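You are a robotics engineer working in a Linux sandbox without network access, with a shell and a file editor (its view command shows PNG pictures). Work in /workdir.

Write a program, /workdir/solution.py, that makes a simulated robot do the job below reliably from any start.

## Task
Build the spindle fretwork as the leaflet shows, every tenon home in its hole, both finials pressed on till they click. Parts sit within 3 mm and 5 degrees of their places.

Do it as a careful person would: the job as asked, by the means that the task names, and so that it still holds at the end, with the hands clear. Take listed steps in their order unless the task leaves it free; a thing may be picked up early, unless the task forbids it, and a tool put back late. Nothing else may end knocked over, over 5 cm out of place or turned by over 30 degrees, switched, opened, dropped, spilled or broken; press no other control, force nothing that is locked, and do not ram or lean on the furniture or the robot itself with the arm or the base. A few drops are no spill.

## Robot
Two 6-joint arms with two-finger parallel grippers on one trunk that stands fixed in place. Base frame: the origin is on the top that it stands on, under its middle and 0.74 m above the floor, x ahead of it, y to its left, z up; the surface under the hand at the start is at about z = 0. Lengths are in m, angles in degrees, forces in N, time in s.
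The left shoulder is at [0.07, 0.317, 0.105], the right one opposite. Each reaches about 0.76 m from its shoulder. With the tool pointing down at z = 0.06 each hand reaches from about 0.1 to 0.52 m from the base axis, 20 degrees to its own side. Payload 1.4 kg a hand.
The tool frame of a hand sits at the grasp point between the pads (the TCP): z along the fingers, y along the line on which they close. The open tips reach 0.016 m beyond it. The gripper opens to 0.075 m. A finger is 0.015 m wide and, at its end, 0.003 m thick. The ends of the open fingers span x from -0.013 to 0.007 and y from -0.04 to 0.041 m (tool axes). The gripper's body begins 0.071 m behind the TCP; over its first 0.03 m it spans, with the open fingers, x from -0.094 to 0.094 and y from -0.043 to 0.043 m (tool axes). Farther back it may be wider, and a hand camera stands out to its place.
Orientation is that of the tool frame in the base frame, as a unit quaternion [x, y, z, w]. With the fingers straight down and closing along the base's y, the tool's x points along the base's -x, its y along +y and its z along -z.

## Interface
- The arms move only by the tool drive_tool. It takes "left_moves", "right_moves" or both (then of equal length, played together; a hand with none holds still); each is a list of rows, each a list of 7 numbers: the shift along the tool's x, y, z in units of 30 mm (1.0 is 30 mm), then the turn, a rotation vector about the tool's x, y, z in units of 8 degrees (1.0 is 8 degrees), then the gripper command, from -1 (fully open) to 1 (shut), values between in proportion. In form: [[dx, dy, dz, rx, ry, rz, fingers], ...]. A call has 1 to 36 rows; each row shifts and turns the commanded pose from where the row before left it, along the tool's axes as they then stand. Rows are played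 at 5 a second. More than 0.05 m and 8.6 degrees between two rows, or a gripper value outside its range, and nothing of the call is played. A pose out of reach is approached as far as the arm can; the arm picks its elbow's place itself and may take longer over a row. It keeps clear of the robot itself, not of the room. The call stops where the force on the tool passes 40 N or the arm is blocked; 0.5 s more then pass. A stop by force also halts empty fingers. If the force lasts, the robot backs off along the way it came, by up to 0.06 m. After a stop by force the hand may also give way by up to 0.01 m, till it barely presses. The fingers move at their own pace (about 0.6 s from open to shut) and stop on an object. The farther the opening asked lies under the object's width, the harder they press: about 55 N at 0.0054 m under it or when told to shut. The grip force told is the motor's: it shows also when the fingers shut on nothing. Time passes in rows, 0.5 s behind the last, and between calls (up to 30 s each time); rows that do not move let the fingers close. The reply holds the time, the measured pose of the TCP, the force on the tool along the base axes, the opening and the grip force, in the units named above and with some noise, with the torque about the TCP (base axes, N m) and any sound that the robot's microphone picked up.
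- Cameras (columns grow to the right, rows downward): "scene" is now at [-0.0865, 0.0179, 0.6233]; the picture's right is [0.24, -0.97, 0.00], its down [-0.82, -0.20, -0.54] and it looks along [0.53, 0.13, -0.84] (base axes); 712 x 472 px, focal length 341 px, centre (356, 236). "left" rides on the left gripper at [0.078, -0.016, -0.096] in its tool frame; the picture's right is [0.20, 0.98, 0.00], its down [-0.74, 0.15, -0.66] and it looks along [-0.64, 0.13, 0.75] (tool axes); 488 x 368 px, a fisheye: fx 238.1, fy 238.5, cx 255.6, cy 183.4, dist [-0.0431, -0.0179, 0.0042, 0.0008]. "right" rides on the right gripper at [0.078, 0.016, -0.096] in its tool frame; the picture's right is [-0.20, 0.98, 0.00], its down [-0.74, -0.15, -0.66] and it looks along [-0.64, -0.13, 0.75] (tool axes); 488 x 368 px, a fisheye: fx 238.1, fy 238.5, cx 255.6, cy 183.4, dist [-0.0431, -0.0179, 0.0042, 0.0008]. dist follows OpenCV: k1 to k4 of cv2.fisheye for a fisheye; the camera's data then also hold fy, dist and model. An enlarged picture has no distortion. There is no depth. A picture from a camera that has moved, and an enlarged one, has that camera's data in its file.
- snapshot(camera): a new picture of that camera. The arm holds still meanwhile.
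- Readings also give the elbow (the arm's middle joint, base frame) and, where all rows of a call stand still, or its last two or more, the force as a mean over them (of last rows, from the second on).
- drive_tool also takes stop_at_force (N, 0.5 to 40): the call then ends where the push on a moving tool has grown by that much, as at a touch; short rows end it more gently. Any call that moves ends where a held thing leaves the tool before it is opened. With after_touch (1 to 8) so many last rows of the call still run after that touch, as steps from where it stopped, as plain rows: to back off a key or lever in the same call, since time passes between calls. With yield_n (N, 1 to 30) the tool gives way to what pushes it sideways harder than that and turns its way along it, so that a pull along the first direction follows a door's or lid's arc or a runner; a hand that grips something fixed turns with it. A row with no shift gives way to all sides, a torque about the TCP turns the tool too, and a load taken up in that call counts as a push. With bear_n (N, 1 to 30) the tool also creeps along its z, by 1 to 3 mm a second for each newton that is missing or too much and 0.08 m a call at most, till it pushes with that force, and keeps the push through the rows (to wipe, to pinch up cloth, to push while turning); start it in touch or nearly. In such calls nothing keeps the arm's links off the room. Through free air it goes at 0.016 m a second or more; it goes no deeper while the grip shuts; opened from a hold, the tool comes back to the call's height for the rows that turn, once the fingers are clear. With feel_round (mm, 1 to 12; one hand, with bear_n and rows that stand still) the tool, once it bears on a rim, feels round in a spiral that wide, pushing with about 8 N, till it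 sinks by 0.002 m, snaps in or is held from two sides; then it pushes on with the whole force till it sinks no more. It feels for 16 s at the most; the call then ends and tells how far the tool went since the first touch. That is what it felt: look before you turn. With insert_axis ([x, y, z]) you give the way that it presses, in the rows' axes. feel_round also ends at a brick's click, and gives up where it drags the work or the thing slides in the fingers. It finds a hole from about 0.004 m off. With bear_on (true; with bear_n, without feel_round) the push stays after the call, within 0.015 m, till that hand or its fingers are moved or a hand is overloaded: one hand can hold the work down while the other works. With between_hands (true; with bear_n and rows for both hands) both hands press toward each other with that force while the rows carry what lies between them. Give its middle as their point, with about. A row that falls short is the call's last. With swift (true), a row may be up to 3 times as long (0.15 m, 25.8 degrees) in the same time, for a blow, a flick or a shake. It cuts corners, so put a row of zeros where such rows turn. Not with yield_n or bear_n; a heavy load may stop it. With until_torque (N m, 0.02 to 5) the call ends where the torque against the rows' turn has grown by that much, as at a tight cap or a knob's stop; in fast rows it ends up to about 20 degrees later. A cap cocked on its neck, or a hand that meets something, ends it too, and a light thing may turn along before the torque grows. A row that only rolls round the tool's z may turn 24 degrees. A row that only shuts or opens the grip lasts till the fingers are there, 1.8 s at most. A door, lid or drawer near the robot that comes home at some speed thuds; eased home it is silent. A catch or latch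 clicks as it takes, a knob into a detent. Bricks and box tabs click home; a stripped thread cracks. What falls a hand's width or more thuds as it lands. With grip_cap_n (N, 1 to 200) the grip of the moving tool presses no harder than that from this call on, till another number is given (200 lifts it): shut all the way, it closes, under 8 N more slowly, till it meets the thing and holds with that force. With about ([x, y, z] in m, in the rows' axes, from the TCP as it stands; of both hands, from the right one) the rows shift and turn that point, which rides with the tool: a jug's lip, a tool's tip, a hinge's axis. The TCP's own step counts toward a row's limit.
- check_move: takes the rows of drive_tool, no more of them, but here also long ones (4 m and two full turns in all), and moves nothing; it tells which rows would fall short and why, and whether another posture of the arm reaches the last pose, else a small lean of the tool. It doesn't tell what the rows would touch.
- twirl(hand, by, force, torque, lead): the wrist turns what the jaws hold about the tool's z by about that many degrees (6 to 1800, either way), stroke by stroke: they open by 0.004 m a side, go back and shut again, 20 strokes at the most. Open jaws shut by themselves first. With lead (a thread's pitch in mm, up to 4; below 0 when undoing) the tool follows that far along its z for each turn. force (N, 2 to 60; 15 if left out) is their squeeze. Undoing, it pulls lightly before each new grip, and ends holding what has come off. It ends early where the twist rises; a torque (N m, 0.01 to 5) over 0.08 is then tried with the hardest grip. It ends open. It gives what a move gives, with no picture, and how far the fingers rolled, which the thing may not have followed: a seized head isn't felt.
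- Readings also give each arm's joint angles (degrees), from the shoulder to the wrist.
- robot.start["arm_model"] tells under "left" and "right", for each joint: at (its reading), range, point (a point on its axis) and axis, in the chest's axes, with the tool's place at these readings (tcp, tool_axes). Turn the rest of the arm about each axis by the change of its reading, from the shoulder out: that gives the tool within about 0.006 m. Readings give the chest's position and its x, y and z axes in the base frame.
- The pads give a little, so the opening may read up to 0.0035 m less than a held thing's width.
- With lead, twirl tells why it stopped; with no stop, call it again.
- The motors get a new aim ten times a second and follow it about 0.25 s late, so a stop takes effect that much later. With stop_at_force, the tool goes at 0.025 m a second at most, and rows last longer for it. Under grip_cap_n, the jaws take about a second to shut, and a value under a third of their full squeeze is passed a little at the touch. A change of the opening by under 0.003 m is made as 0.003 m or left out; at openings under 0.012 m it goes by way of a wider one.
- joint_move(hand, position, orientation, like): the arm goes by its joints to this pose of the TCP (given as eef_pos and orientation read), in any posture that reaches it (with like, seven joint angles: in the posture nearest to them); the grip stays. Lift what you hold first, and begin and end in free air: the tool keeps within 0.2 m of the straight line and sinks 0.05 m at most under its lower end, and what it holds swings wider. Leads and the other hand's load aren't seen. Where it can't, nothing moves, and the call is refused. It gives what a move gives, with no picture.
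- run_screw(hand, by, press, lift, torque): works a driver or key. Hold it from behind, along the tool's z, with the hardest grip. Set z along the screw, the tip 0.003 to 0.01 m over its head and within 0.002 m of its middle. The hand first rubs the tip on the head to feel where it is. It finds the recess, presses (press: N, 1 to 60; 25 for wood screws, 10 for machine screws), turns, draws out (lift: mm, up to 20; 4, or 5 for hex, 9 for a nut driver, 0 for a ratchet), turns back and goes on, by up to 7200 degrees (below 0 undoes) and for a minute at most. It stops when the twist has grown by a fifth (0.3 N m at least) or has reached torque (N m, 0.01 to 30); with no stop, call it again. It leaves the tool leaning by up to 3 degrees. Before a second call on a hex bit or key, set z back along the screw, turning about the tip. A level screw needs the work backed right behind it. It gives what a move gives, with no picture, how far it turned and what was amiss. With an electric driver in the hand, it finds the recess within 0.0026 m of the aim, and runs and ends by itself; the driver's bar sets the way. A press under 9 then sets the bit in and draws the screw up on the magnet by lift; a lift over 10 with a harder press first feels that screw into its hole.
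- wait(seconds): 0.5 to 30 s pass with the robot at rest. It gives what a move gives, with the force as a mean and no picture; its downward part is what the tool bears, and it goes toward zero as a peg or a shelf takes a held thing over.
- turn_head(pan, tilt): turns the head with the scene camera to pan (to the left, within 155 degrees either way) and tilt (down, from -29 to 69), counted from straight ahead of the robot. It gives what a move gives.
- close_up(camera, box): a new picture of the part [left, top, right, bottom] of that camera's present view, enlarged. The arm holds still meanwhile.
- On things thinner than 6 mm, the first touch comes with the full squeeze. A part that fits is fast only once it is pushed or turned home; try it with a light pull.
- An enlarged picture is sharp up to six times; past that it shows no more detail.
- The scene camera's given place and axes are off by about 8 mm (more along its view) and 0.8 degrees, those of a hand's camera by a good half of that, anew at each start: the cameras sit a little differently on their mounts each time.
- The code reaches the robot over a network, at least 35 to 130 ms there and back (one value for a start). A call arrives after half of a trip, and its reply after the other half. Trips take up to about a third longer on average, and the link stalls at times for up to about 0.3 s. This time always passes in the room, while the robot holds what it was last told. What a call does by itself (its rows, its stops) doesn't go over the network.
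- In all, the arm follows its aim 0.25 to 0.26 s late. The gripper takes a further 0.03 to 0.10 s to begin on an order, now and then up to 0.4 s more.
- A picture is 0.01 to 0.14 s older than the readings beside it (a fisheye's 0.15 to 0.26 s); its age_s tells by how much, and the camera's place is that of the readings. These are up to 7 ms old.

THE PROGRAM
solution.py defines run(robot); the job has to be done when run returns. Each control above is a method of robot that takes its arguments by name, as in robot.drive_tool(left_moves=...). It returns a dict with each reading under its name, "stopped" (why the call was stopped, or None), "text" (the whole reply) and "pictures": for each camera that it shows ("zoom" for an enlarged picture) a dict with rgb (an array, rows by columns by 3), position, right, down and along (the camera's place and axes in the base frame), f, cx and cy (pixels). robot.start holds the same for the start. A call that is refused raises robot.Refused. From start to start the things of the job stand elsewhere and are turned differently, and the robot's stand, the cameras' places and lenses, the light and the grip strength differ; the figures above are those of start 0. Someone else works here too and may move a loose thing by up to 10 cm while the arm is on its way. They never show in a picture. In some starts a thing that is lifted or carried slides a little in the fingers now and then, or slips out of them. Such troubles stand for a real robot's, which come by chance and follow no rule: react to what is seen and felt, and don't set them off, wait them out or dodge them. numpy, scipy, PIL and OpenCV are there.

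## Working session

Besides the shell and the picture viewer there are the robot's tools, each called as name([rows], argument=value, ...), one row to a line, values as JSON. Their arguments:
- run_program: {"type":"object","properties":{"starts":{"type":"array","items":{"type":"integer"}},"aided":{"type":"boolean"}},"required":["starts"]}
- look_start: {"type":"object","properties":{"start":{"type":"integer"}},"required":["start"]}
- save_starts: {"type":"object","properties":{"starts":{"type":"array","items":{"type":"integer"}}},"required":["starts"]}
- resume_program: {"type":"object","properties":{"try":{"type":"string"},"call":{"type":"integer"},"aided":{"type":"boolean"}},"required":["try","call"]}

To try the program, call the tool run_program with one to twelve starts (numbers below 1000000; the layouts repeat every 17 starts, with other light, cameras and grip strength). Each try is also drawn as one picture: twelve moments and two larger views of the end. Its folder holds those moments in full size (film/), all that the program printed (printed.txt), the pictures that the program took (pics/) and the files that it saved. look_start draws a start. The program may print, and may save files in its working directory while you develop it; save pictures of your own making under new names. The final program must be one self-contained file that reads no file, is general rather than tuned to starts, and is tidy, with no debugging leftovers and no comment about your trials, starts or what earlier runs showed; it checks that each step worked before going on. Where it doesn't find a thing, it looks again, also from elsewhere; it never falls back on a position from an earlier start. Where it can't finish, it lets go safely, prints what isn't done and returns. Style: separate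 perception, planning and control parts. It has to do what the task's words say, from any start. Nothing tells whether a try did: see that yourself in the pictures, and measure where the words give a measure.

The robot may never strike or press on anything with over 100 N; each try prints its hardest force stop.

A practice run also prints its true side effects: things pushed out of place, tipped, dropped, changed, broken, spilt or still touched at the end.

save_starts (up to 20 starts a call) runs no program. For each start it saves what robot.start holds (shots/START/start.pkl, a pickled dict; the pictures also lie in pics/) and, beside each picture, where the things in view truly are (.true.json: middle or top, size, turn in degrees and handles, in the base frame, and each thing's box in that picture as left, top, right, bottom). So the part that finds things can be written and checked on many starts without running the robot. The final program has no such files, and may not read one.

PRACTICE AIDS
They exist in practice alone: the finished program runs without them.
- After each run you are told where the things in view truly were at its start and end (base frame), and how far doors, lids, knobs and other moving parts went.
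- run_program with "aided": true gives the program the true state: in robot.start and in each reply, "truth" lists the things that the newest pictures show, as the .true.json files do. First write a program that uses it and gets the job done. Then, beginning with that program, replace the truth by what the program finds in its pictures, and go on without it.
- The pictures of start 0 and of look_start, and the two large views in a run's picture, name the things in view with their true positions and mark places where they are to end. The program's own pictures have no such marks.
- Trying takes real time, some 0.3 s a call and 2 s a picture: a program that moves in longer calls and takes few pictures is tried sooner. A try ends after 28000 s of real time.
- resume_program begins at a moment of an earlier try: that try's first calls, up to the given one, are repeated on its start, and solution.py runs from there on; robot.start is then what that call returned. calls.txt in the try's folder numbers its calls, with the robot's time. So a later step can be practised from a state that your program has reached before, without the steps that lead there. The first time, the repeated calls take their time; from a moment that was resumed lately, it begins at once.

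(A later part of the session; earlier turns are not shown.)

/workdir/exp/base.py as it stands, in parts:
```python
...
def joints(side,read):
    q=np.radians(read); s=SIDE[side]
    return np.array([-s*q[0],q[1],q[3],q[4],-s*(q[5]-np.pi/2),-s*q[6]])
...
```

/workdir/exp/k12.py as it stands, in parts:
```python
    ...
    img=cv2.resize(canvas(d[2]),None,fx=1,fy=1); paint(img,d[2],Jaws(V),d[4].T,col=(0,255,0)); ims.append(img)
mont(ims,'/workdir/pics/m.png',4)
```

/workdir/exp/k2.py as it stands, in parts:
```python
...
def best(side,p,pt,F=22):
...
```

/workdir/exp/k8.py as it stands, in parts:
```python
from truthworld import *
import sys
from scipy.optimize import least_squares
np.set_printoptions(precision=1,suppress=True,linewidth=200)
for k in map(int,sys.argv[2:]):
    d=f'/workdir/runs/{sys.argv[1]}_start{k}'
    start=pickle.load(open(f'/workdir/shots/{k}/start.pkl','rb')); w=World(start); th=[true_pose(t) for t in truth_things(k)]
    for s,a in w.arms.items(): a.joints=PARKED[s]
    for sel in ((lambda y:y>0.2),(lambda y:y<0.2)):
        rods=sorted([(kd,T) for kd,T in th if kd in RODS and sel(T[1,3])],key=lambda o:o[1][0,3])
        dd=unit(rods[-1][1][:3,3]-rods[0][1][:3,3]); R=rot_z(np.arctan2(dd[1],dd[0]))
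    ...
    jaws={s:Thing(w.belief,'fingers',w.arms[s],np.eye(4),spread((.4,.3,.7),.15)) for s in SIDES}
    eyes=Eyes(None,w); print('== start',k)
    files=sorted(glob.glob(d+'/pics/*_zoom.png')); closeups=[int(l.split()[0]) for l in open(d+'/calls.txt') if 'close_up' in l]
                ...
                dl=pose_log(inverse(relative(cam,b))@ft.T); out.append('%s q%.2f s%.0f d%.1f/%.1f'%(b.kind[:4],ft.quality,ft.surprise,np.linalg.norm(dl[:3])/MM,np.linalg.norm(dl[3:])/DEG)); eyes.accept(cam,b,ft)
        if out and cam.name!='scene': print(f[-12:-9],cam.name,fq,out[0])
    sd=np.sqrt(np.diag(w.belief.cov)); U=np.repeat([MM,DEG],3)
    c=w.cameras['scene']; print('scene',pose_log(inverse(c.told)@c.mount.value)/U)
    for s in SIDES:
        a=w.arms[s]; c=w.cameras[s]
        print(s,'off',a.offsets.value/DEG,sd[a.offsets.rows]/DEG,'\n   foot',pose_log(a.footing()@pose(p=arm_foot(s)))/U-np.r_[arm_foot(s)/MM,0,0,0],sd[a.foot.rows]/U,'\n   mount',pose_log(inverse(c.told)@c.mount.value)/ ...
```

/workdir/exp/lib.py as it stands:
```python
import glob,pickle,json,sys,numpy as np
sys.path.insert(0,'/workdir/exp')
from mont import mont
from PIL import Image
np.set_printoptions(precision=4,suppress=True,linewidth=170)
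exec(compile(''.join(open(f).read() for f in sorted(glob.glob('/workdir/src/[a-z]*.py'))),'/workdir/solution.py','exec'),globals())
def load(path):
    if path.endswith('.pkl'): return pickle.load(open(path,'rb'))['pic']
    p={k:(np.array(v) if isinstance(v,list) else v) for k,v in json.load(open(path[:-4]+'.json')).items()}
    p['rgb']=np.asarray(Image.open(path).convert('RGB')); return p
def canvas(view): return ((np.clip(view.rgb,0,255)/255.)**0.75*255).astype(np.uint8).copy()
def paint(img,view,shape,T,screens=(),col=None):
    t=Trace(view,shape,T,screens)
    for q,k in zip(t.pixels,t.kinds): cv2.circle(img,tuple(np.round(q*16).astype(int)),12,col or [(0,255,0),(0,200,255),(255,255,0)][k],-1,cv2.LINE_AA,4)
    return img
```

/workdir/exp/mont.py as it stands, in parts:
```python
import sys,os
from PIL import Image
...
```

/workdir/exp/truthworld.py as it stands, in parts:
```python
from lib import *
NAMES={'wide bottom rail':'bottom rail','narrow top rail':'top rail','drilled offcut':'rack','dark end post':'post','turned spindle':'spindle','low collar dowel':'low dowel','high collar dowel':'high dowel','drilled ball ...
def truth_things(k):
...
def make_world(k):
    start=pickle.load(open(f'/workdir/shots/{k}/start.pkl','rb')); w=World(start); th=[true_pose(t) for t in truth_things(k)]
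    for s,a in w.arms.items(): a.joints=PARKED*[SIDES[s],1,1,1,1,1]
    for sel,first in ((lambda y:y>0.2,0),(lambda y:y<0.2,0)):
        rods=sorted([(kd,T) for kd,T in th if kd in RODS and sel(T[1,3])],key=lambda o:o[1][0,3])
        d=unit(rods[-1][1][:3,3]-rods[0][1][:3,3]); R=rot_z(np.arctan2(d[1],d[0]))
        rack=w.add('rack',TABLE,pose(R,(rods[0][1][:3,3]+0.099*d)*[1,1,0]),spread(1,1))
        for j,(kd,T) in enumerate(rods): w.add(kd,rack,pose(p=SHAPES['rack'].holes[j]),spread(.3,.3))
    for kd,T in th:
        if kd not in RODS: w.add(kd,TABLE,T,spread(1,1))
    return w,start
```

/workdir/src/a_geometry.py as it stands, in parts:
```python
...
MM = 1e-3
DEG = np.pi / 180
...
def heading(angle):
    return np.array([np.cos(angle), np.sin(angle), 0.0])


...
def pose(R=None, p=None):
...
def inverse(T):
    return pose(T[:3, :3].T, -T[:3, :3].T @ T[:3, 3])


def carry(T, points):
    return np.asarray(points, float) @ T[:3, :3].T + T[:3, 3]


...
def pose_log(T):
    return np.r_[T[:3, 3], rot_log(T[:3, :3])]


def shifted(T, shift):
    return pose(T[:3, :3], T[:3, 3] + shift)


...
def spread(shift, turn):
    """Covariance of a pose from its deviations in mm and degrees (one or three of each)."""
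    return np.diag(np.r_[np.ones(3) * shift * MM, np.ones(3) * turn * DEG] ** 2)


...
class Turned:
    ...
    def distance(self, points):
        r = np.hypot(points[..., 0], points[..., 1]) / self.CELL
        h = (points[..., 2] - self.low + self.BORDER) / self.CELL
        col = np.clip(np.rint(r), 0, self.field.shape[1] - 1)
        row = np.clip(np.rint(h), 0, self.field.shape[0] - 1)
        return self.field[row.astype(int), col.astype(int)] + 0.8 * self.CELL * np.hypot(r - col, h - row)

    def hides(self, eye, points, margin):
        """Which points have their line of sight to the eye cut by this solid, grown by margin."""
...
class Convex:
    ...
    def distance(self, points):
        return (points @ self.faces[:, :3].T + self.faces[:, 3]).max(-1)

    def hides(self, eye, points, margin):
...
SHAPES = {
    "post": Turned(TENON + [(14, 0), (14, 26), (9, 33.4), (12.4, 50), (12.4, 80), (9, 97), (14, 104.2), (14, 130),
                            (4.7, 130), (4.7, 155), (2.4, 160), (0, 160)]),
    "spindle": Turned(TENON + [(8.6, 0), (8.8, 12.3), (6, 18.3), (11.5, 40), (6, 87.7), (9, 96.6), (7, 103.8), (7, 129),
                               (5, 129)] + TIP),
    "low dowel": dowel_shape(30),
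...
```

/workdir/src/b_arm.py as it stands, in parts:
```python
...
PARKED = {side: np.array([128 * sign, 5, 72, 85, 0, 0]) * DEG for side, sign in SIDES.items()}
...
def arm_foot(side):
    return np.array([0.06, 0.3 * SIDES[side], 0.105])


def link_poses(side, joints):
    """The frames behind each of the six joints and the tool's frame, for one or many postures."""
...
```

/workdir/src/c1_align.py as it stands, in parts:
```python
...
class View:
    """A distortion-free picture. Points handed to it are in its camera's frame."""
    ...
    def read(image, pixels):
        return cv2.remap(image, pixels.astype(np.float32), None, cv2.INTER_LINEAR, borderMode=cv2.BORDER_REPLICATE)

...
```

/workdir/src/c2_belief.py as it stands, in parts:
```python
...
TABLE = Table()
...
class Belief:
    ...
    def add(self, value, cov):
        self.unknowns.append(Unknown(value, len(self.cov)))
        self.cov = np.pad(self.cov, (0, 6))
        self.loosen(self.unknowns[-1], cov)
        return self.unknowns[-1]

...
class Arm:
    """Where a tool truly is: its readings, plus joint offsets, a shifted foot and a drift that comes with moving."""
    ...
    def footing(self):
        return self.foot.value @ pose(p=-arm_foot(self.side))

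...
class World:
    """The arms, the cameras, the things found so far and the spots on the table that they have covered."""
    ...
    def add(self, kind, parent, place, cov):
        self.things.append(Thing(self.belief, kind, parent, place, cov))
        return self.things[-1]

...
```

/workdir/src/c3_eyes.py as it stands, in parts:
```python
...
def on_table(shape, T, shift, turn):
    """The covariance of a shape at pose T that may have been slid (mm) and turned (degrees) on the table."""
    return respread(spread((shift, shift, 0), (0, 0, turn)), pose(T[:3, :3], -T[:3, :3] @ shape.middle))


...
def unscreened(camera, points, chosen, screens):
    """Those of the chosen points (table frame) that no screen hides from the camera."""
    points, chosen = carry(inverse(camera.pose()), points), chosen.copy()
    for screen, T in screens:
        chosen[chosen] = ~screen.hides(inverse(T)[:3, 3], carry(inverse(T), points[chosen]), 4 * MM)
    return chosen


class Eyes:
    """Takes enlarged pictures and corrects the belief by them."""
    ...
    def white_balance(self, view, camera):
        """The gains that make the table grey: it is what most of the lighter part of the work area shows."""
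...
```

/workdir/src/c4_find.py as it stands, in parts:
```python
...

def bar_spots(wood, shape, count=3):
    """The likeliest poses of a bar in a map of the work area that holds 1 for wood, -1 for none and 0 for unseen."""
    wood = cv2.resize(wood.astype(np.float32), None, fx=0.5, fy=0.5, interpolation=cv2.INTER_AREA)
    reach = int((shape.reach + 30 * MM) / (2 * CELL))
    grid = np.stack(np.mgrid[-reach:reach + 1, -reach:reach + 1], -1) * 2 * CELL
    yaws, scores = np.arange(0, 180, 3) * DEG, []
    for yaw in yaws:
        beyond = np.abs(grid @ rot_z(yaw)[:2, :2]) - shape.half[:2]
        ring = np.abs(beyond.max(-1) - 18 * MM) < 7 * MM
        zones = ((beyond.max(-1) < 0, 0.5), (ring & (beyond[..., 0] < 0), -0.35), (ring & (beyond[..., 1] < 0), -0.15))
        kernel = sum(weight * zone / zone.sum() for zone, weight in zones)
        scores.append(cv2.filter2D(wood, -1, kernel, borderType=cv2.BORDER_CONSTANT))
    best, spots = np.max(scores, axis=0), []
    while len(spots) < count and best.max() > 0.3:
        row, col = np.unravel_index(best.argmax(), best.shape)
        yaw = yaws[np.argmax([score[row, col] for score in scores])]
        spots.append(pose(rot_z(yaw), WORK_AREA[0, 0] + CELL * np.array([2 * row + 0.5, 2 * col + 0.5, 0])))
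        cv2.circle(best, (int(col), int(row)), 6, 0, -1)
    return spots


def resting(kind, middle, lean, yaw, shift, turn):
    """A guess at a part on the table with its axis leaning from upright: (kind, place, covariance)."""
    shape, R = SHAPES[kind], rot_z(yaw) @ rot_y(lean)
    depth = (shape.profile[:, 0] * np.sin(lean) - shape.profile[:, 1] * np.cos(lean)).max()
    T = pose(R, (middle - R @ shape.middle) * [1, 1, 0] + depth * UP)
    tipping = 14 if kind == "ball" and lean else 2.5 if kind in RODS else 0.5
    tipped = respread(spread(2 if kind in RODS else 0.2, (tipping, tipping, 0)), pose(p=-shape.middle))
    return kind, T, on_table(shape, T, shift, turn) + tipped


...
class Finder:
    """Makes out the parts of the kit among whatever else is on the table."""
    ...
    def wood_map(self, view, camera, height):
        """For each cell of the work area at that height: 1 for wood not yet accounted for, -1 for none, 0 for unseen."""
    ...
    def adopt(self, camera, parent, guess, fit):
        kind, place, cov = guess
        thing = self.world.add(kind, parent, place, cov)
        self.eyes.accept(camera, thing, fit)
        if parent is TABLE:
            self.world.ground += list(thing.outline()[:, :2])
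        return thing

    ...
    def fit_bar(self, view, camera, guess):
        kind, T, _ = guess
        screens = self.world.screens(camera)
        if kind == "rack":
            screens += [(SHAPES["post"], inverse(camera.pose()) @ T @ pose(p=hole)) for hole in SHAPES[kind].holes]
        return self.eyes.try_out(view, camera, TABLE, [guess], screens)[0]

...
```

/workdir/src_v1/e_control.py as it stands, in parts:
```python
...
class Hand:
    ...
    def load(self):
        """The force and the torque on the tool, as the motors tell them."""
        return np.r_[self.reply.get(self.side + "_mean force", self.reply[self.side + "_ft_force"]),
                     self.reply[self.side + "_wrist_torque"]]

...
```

```bash
cd /workdir; python3 - <<'E'
s=open('exp/k8.py').read()
s=s.replace("    jaws={","""    for s,a in w.arms.items():
        a.extra=w.belief.add(np.eye(4),spread(EX,1e-3)); a.sag=w.belief.add(np.zeros(6),np.diag(np.array([1e-9,SG,SG,SG,5*MM*LK,5*MM*LK])**2+1e-14)); a.unknowns+=(a.extra,a.sag); w.cameras[s].unknowns=a.unknowns+(w.cameras[s].mount,)
    jaws={""")
s=s.replace("for k in map(int,sys.argv[2:]):","""EX,SG,LK=eval(os.environ.get('P','10,0,0'))
def apose(a):
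    F=link_poses(a.side,a.joints); out=heading(a.joints[0]); P=[f[:3,3]@out for f in F]; com=carry(F[6],(-.044,0,-.12))@out
    tq=np.array([0,(com-P[1])/.4,(com-P[2])/.3,(com-P[3])/.1,0,0])
    F=link_poses(a.side,a.joints+a.offsets.value+a.sag.value*tq)
    return a.footing()@shifted(F[6],a.sag.value[4]*F[1][:3,2]+a.sag.value[5]*F[2][:3,2])@a.extra.value@a.drift.value
Arm.pose=apose
for k in map(int,sys.argv[2:]):""").replace("import sys","import sys,os")
s=s.replace("        if out and cam.name!='scene': print(f[-12:-9],cam.name,fq,out[0])","        if out and cam.name!='scene': SS.append(float(out[0].split()[-2][1:]))")
s=s.replace("print('== start',k)","print('== start',k); SS=[]")
s=s.replace("    c=w.cameras['scene']; print('scene',pose_log(inverse(c.told)@c.mount.value)/U)","    print('surprises',np.array(SS).astype(int),sum(SS))")
s=s[:s.index("        print(s,'off'")]+"""        if abs(a.offsets.value).max()>0: print(' ',s,'off',a.offsets.value/DEG,'foot',pose_log(a.footing()@pose(p=arm_foot(s)))/U-np.r_[arm_foot(s)/MM,0,0,0],'extra',a.extra.value[:3,3]/MM,sd[a.extra.rows][:3]/MM,'sag',a.sag.value[1:4]/DEG,a.sag.value[4:]/MM)
"""
open('exp/k13.py','w').write(s)
E
export OMP_NUM_THREADS=1; (P=10,0,0 python3 exp/k13.py 021 0 1 3 7 > /tmp/a.txt &  P=0.01,0.015,0 python3 exp/k13.py 021 0 1 3 7 > /tmp/b.txt; wait); (P=0.01,0,0 python3 exp/k13.py 021 0 1 3 7 > /tmp/c.txt &  P=10,0.015,1 python3 exp/k13.py 021 0 1 3 7 > /tmp/d.txt; wait); tail -n 30 /tmp/[a-d].txt
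```

```text
==> /tmp/a.txt <==
== start 0
surprises [1 3 2 5 1 2 0 1 2 3 1 4 4 3] 32.0
  left off [-0.2  0.5 -0.6 -1.  -0.7 -1.9] foot [-5.4  1.3 -6.6  0.1 -0.6 -0. ] extra [-1.3 -1.  -5.2] [2.9 0.9 3.9] sag [ 0.  0. -0.] [-0. -0.]
  right off [ 0.3  0.5 -0.9  1.   1.7  1.2] foot [-0.   1.7 -3.3  0.  -0.5  0. ] extra [ 0.6 -0.1 -1.8] [3.2 1.1 3.3] sag [0. 0. 0.] [-0. -0.]
== start 1
surprises [ 5  2  7  4  2  2  1 10] 33.0
  left off [ 0.8  0.9 -1.1 -3.2  0.7 -5.1] foot [-16.7   1.7  -7.4   0.4  -0.5   0. ] extra [-1.5 -2.2 -7.6] [2.3 0.9 2.7] sag [0. 0. 0.] [0. 0.]
== start 3
surprises [ 0  1  4  1  1  1  0  1  1  0  1  1  3  4  0  1  1  0 31  4 12  3  2  4  6  2] 85.0
  left off [-0.1  0.6  0.2  2.4 -0.2 -0.7] foot [ 9.9  1.4 -0.6  0.2 -0.9 -0. ] extra [ 1.3 -0.7  1.1] [1.6 0.9 2.2] sag [0. 0. 0.] [ 0. -0.]
  right off [-0.7 -0.2 -1.8  3.2 -1.2 -0.5] foot [ 5.4  4.6 -6.  -0.6 -0.1 -0. ] extra [ 4.4 -1.5 -2.1] [2.  1.1 2.1] sag [0. 0. 0.] [ 0. -0.]
== start 7
surprises [1 2 1 4 0 2 3 8 0 1 1 1 4 1 3] 32.0
  left off [ 0.2  0.1 -0.5 -1.3  0.7 -1.5] foot [-5.9  1.6 -3.2  0.3 -0.2  0. ] extra [ 0.5 -0.1 -5.1] [2.5 0.9 3.3] sag [ 0.  0. -0.] [-0. -0.]
  right off [-0.3  0.1  0.4  1.5 -0.4  3.3] foot [ 6.3 -4.2 -0.2 -0.1 -0.5 -0. ] extra [ 1.7  1.2 -0. ] [2.8 1.  4. ] sag [ 0.  0. -0.] [ 0. -0.]

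==> /tmp/b.txt <==
== start 0
surprises [1 2 2 4 1 1 0 1 4 5 1 5 3 5] 35.0
  left off [-0.2  0.1 -0.6 -1.  -0.7 -1.9] foot [-5.6  0.4 -1.7  0.1 -0.7 -0. ] extra [ 0. -0. -0.] [0. 0. 0.] sag [0.5 0.3 0.1] [-0.  0.]
  right off [ 0.3  0.  -0.2  0.3  1.9  1.2] foot [-0.9  0.8 -0.9  0.2 -0.6  0. ] extra [ 0. -0. -0.] [0. 0. 0.] sag [0.5 0.1 0.4] [-0. -0.]
== start 1
surprises [ 6  5 16  4  1  2  4 18] 56.0
  left off [ 0.8  0.3 -0.9 -3.6  0.8 -5.2] foot [-17.6   0.9  -0.4   0.5  -0.6   0. ] extra [ 0. -0. -0.] [0. 0. 0.] sag [0.5 0.4 0.4] [-0. -0.]
== start 3
surprises [0 3 3 1 1 1 0 1 1 0 1 1 2 4 0 0 2 0 2 4 2 1 2 2 4 0] 38.0
  left off [-0.2  0.2  0.7  1.9 -0.3 -0.7] foot [ 9.7  1.2 -0.7  0.2 -0.9 -0. ] extra [ 0. -0. -0.] [0. 0. 0.] sag [0.3 0.  0.2] [-0. -0.]
  right off [-0.4 -0.7 -0.   1.3 -1.  -0.4] foot [ 6.1 -1.1 -2.6 -0.1 -0.1 -0. ] extra [ 0. -0. -0.] [0. 0. 0.] sag [0.6 0.3 0.3] [-0. -0.]
== start 7
surprises [ 1  4  3  3  0  2  2  6  5 35 64 11 33 47] 216.0
  left off [ -0.2   1.8 -15.3  10.5  -1.2  -1.3] foot [ -0.5  -8.7 -44.2  -1.3  -0.1  -0. ] extra [ 0. -0. -0.] [0. 0. 0.] sag [ 2.   1.1 -2.7] [0. 0.]
  right off [-0.2 -0.5  0.9  1.  -0.4  3.4] foot [ 5.5 -3.9  0.1 -0.1 -0.5 -0. ] extra [ 0.  0. -0.] [0. 0. 0.] sag [0.4 0.1 0.1] [-0. -0.]

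==> /tmp/c.txt <==
== start 0
surprises [1 3 2 5 2 2 0 1 4 6 1 4 5 5] 41.0
  left off [-0.2  0.6 -1.1 -0.6 -0.7 -1.9] foot [-5.9  0.6 -3.7  0.2 -0.6 -0. ] extra [ 0. -0. -0.] [0. 0. 0.] sag [ 0.  0. -0.] [-0.  0.]
  right off [ 0.2  0.6 -0.6  0.7  1.7  1.2] foot [-1.5  0.  -1.4  0.1 -0.6  0. ] extra [ 0. -0. -0.] [0. 0. 0.] sag [0. 0. 0.] [ 0. -0.]
== start 1
surprises [ 6  5 16  4  1  2  4 19] 57.0
  left off [ 0.8  0.9 -1.3 -2.9  0.8 -5.3] foot [-17.6   1.5  -2.8   0.5  -0.6   0. ] extra [ 0. -0. -0.] [0. 0. 0.] sag [0. 0. 0.] [-0. -0.]
== start 3
surprises [0 3 3 1 1 1 0 1 1 0 1 1 2 4 0 0 2 0 3 4 3 2 3 2 4 1] 43.0
  left off [-0.2  0.5  0.4  2.3 -0.2 -0.7] foot [ 9.7  1.2 -1.7  0.2 -0.9 -0. ] extra [ 0. -0. -0.] [0. 0. 0.] sag [0. 0. 0.] [ 0. -0.]
  right off [-0.5 -0.1 -0.1  1.6 -1.2 -0.4] foot [ 5.9 -2.1 -2.5 -0.3 -0.2 -0. ] extra [ 0. -0. -0.] [0. 0. 0.] sag [0. 0. 0.] [ 0. -0.]
== start 7
surprises [1 4 3 4 1 2 3 7 0 1 2 6 7 0 8] 49.0
  left off [ 0.3  0.1 -0.6 -1.2  0.7 -1.4] foot [-6.9  1.5 -0.9  0.4 -0.2  0. ] extra [ 0. -0. -0.] [0. 0. 0.] sag [ 0.  0. -0.] [-0. -0.]
  right off [-0.3 -0.   0.6  1.3 -0.4  3.4] foot [ 5.  -4.  -0.7 -0.2 -0.5 -0. ] extra [ 0.  0. -0.] [0. 0. 0.] sag [ 0.  0. -0.] [ 0. -0.]

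==> /tmp/d.txt <==
== start 0
surprises [1 1 1 4 0 1 0 1 2 2 1 5 3 3] 25.0
  left off [-0.2 -0.1 -0.3 -1.  -0.7 -1.8] foot [-5.1  1.2 -5.7  0.1 -0.7 -0. ] extra [-1.6 -1.1 -5.5] [3. 1. 4.] sag [ 0.6  0.2 -0. ] [-0.7  0.9]
  right off [ 0.3 -0.1 -0.1  0.4  1.9  1.2] foot [ 0.5  3.2 -0.6  0.3 -0.6  0. ] extra [ 0.8 -0.3 -1.9] [3.5 1.2 3.4] sag [0.6 0.1 0.2] [-0.7 -1.3]
== start 1
surprises [ 5  2  7  4  2  2  1 10] 33.0
  left off [ 0.8  0.4 -0.7 -3.5  0.8 -5. ] foot [-16.7   1.5  -6.5   0.4  -0.5   0. ] extra [-1.7 -2.5 -7.4] [2.3 1.  2.8] sag [0.4 0.2 0.1] [0.3 0.8]
== start 3
surprises [0 1 4 2 1 1 0 0 1 0 0 1 3 4 0 1 1 0 2 1 2 0 2 1 4 1] 33.0
  left off [-0.1  0.5  0.6  1.7 -0.2 -0.7] foot [10.1  1.3  1.5  0.2 -0.9 -0. ] extra [ 1.4 -0.9  1.2] [1.7 0.9 2.4] sag [0.2 0.  0.3] [ 0.6 -1.5]
  right off [-0.3 -0.6  0.   1.1 -0.9 -0.4] foot [ 8.3  3.5  0.9 -0.  -0.  -0. ] extra [ 3.1 -0.9 -2. ] [2.3 1.1 2.2] sag [0.6 0.3 0.3] [-0.9 -3.2]
== start 7
surprises [1 2 0 3 0 2 2 7 0 1 1 1 4 0 3] 27.0
  left off [ 0.2  0.3 -0.8 -1.2  0.7 -1.5] foot [-5.7  1.2 -3.2  0.3 -0.2  0. ] extra [-0.2 -0.  -6.1] [2.9 0.9 3.9] sag [ 0.   0.1 -0.1] [-1.3 -1.4]
  right off [-0.2 -0.3  0.8  0.9 -0.3  3.4] foot [ 7.  -3.7  1.5  0.  -0.5 -0. ] extra [ 1.6  1.2 -0.6] [2.9 1.1 4.2] sag [0.5 0.1 0.1] [ 0.1 -1.6]
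```

```bash
cd /workdir; cat > exp/k14.py <<'E'
from truthworld import *
np.set_printoptions(precision=3,suppress=True,linewidth=200)
k=3; start=pickle.load(open(f'/workdir/shots/{k}/start.pkl','rb')); w=World(start)
for s,a in w.arms.items(): a.joints=PARKED[s]
eyes=Eyes(None,w); F=Finder(eyes); cam=w.cameras['scene']; p=load('/workdir/runs/021_start3/pics/008_zoom.png'); cam.balance=eyes.white_balance(View(p,np.ones(3)),cam); v=View(p,cam.balance)
for kind in ('bottom rail','top rail','rack'):
    sh=SHAPES[kind]; T=bar_spots(F.wood_map(v,cam,sh.half[2]),sh)[0]; g=(kind,T,on_table(sh,T,7,2)+spread(.05,.02)); F.adopt(cam,TABLE,g,F.fit_bar(v,cam,g))
m=F.wood_map(v,cam,.013); Image.fromarray(((m+1)*127).astype(np.uint8)[::-1,::-1]).resize((1200,672),0).save('/workdir/pics/m.png')
import inspect
src=open('/workdir/src/c4_find.py').read(); exec(src[src.index('def bar_spots'):src.index('def resting')].replace('> 0.3','> 0.1').replace('spots.append(','print(best.max());spots.append('))
for T in bar_spots(m,sh,6):
    g=('rack',T,on_table(sh,T,7,2)+spread(.05,.02)); f=F.fit_bar(v,cam,g); print(T[:2,3],np.arctan2(T[1,0],T[0,0])/DEG,f.quality,f.edges,f.open_share,(cam.pose()@f.T)[:3,3])
E
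cd exp; OMP_NUM_THREADS=1 python3 k14.py
```

```text
0.7400371
0.724907
0.6550899
0.6339638
0.61772346
0.5451498
[0.396 0.211] 90.0 0.1211741633259144 68 0.5396825396825397 [ 0.401  0.209 -0.   ]
[0.396 0.291] 90.0 0.2908267758038018 60 0.4878048780487805 [ 0.402  0.297 -0.   ]
[0.396 0.326] 90.0 0.09327008401711395 105 0.8536585365853658 [ 0.402  0.296 -0.   ]
[0.396 0.176] 90.0 0.07842749409681075 87 0.6904761904761905 [ 0.401  0.194 -0.   ]
[0.396 0.246] 96.0 0.08594623447979448 71 0.5634920634920635 [ 0.401  0.238 -0.   ]
[0.401 0.356] 84.0 0.041644490298751016 78 0.65 [0.402 0.346 0.   ]
```

```bash
cd /workdir; python3 - <<'E'
p='src/c3_eyes.py'; s=open(p).read()
s=s.replace('''        chosen[chosen] = ~screen.hides(inverse(T)[:3, 3], carry(inverse(T), points[chosen]), 4 * MM)
''','''        local = carry(inverse(T), points[chosen])
        chosen[chosen] = ~screen.hides(inverse(T)[:3, 3], local, 4 * MM) & (screen.distance(local) > 4 * MM)
''')
open(p,'w').write(s)
E
cd exp; OMP_NUM_THREADS=1 python3 k14.py
```

```text
0.45297295
0.41656712
0.37910715
0.34819525
0.32325
0.30194965
[0.246 0.531] 12.0 0.5387351145423094 45 0.375 [0.23  0.531 0.   ]
[0.276 0.536] 18.0 0.3634204396708237 45 0.375 [ 0.247  0.542 -0.   ]
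[0.306 0.546] 9.0 0.3783990568333663 53 0.452991452991453 [ 0.295  0.545 -0.   ]
[0.336 0.551] 9.0 0.2517811513755147 49 0.4188034188034188 [ 0.338  0.548 -0.   ]
[0.301 0.616] 66.0 0.2737084558389894 55 0.4700854700854701 [0.289 0.638 0.   ]
[0.366 0.546] 0.0 0.35335964268377545 51 0.4358974358974359 [ 0.362  0.549 -0.   ]
```

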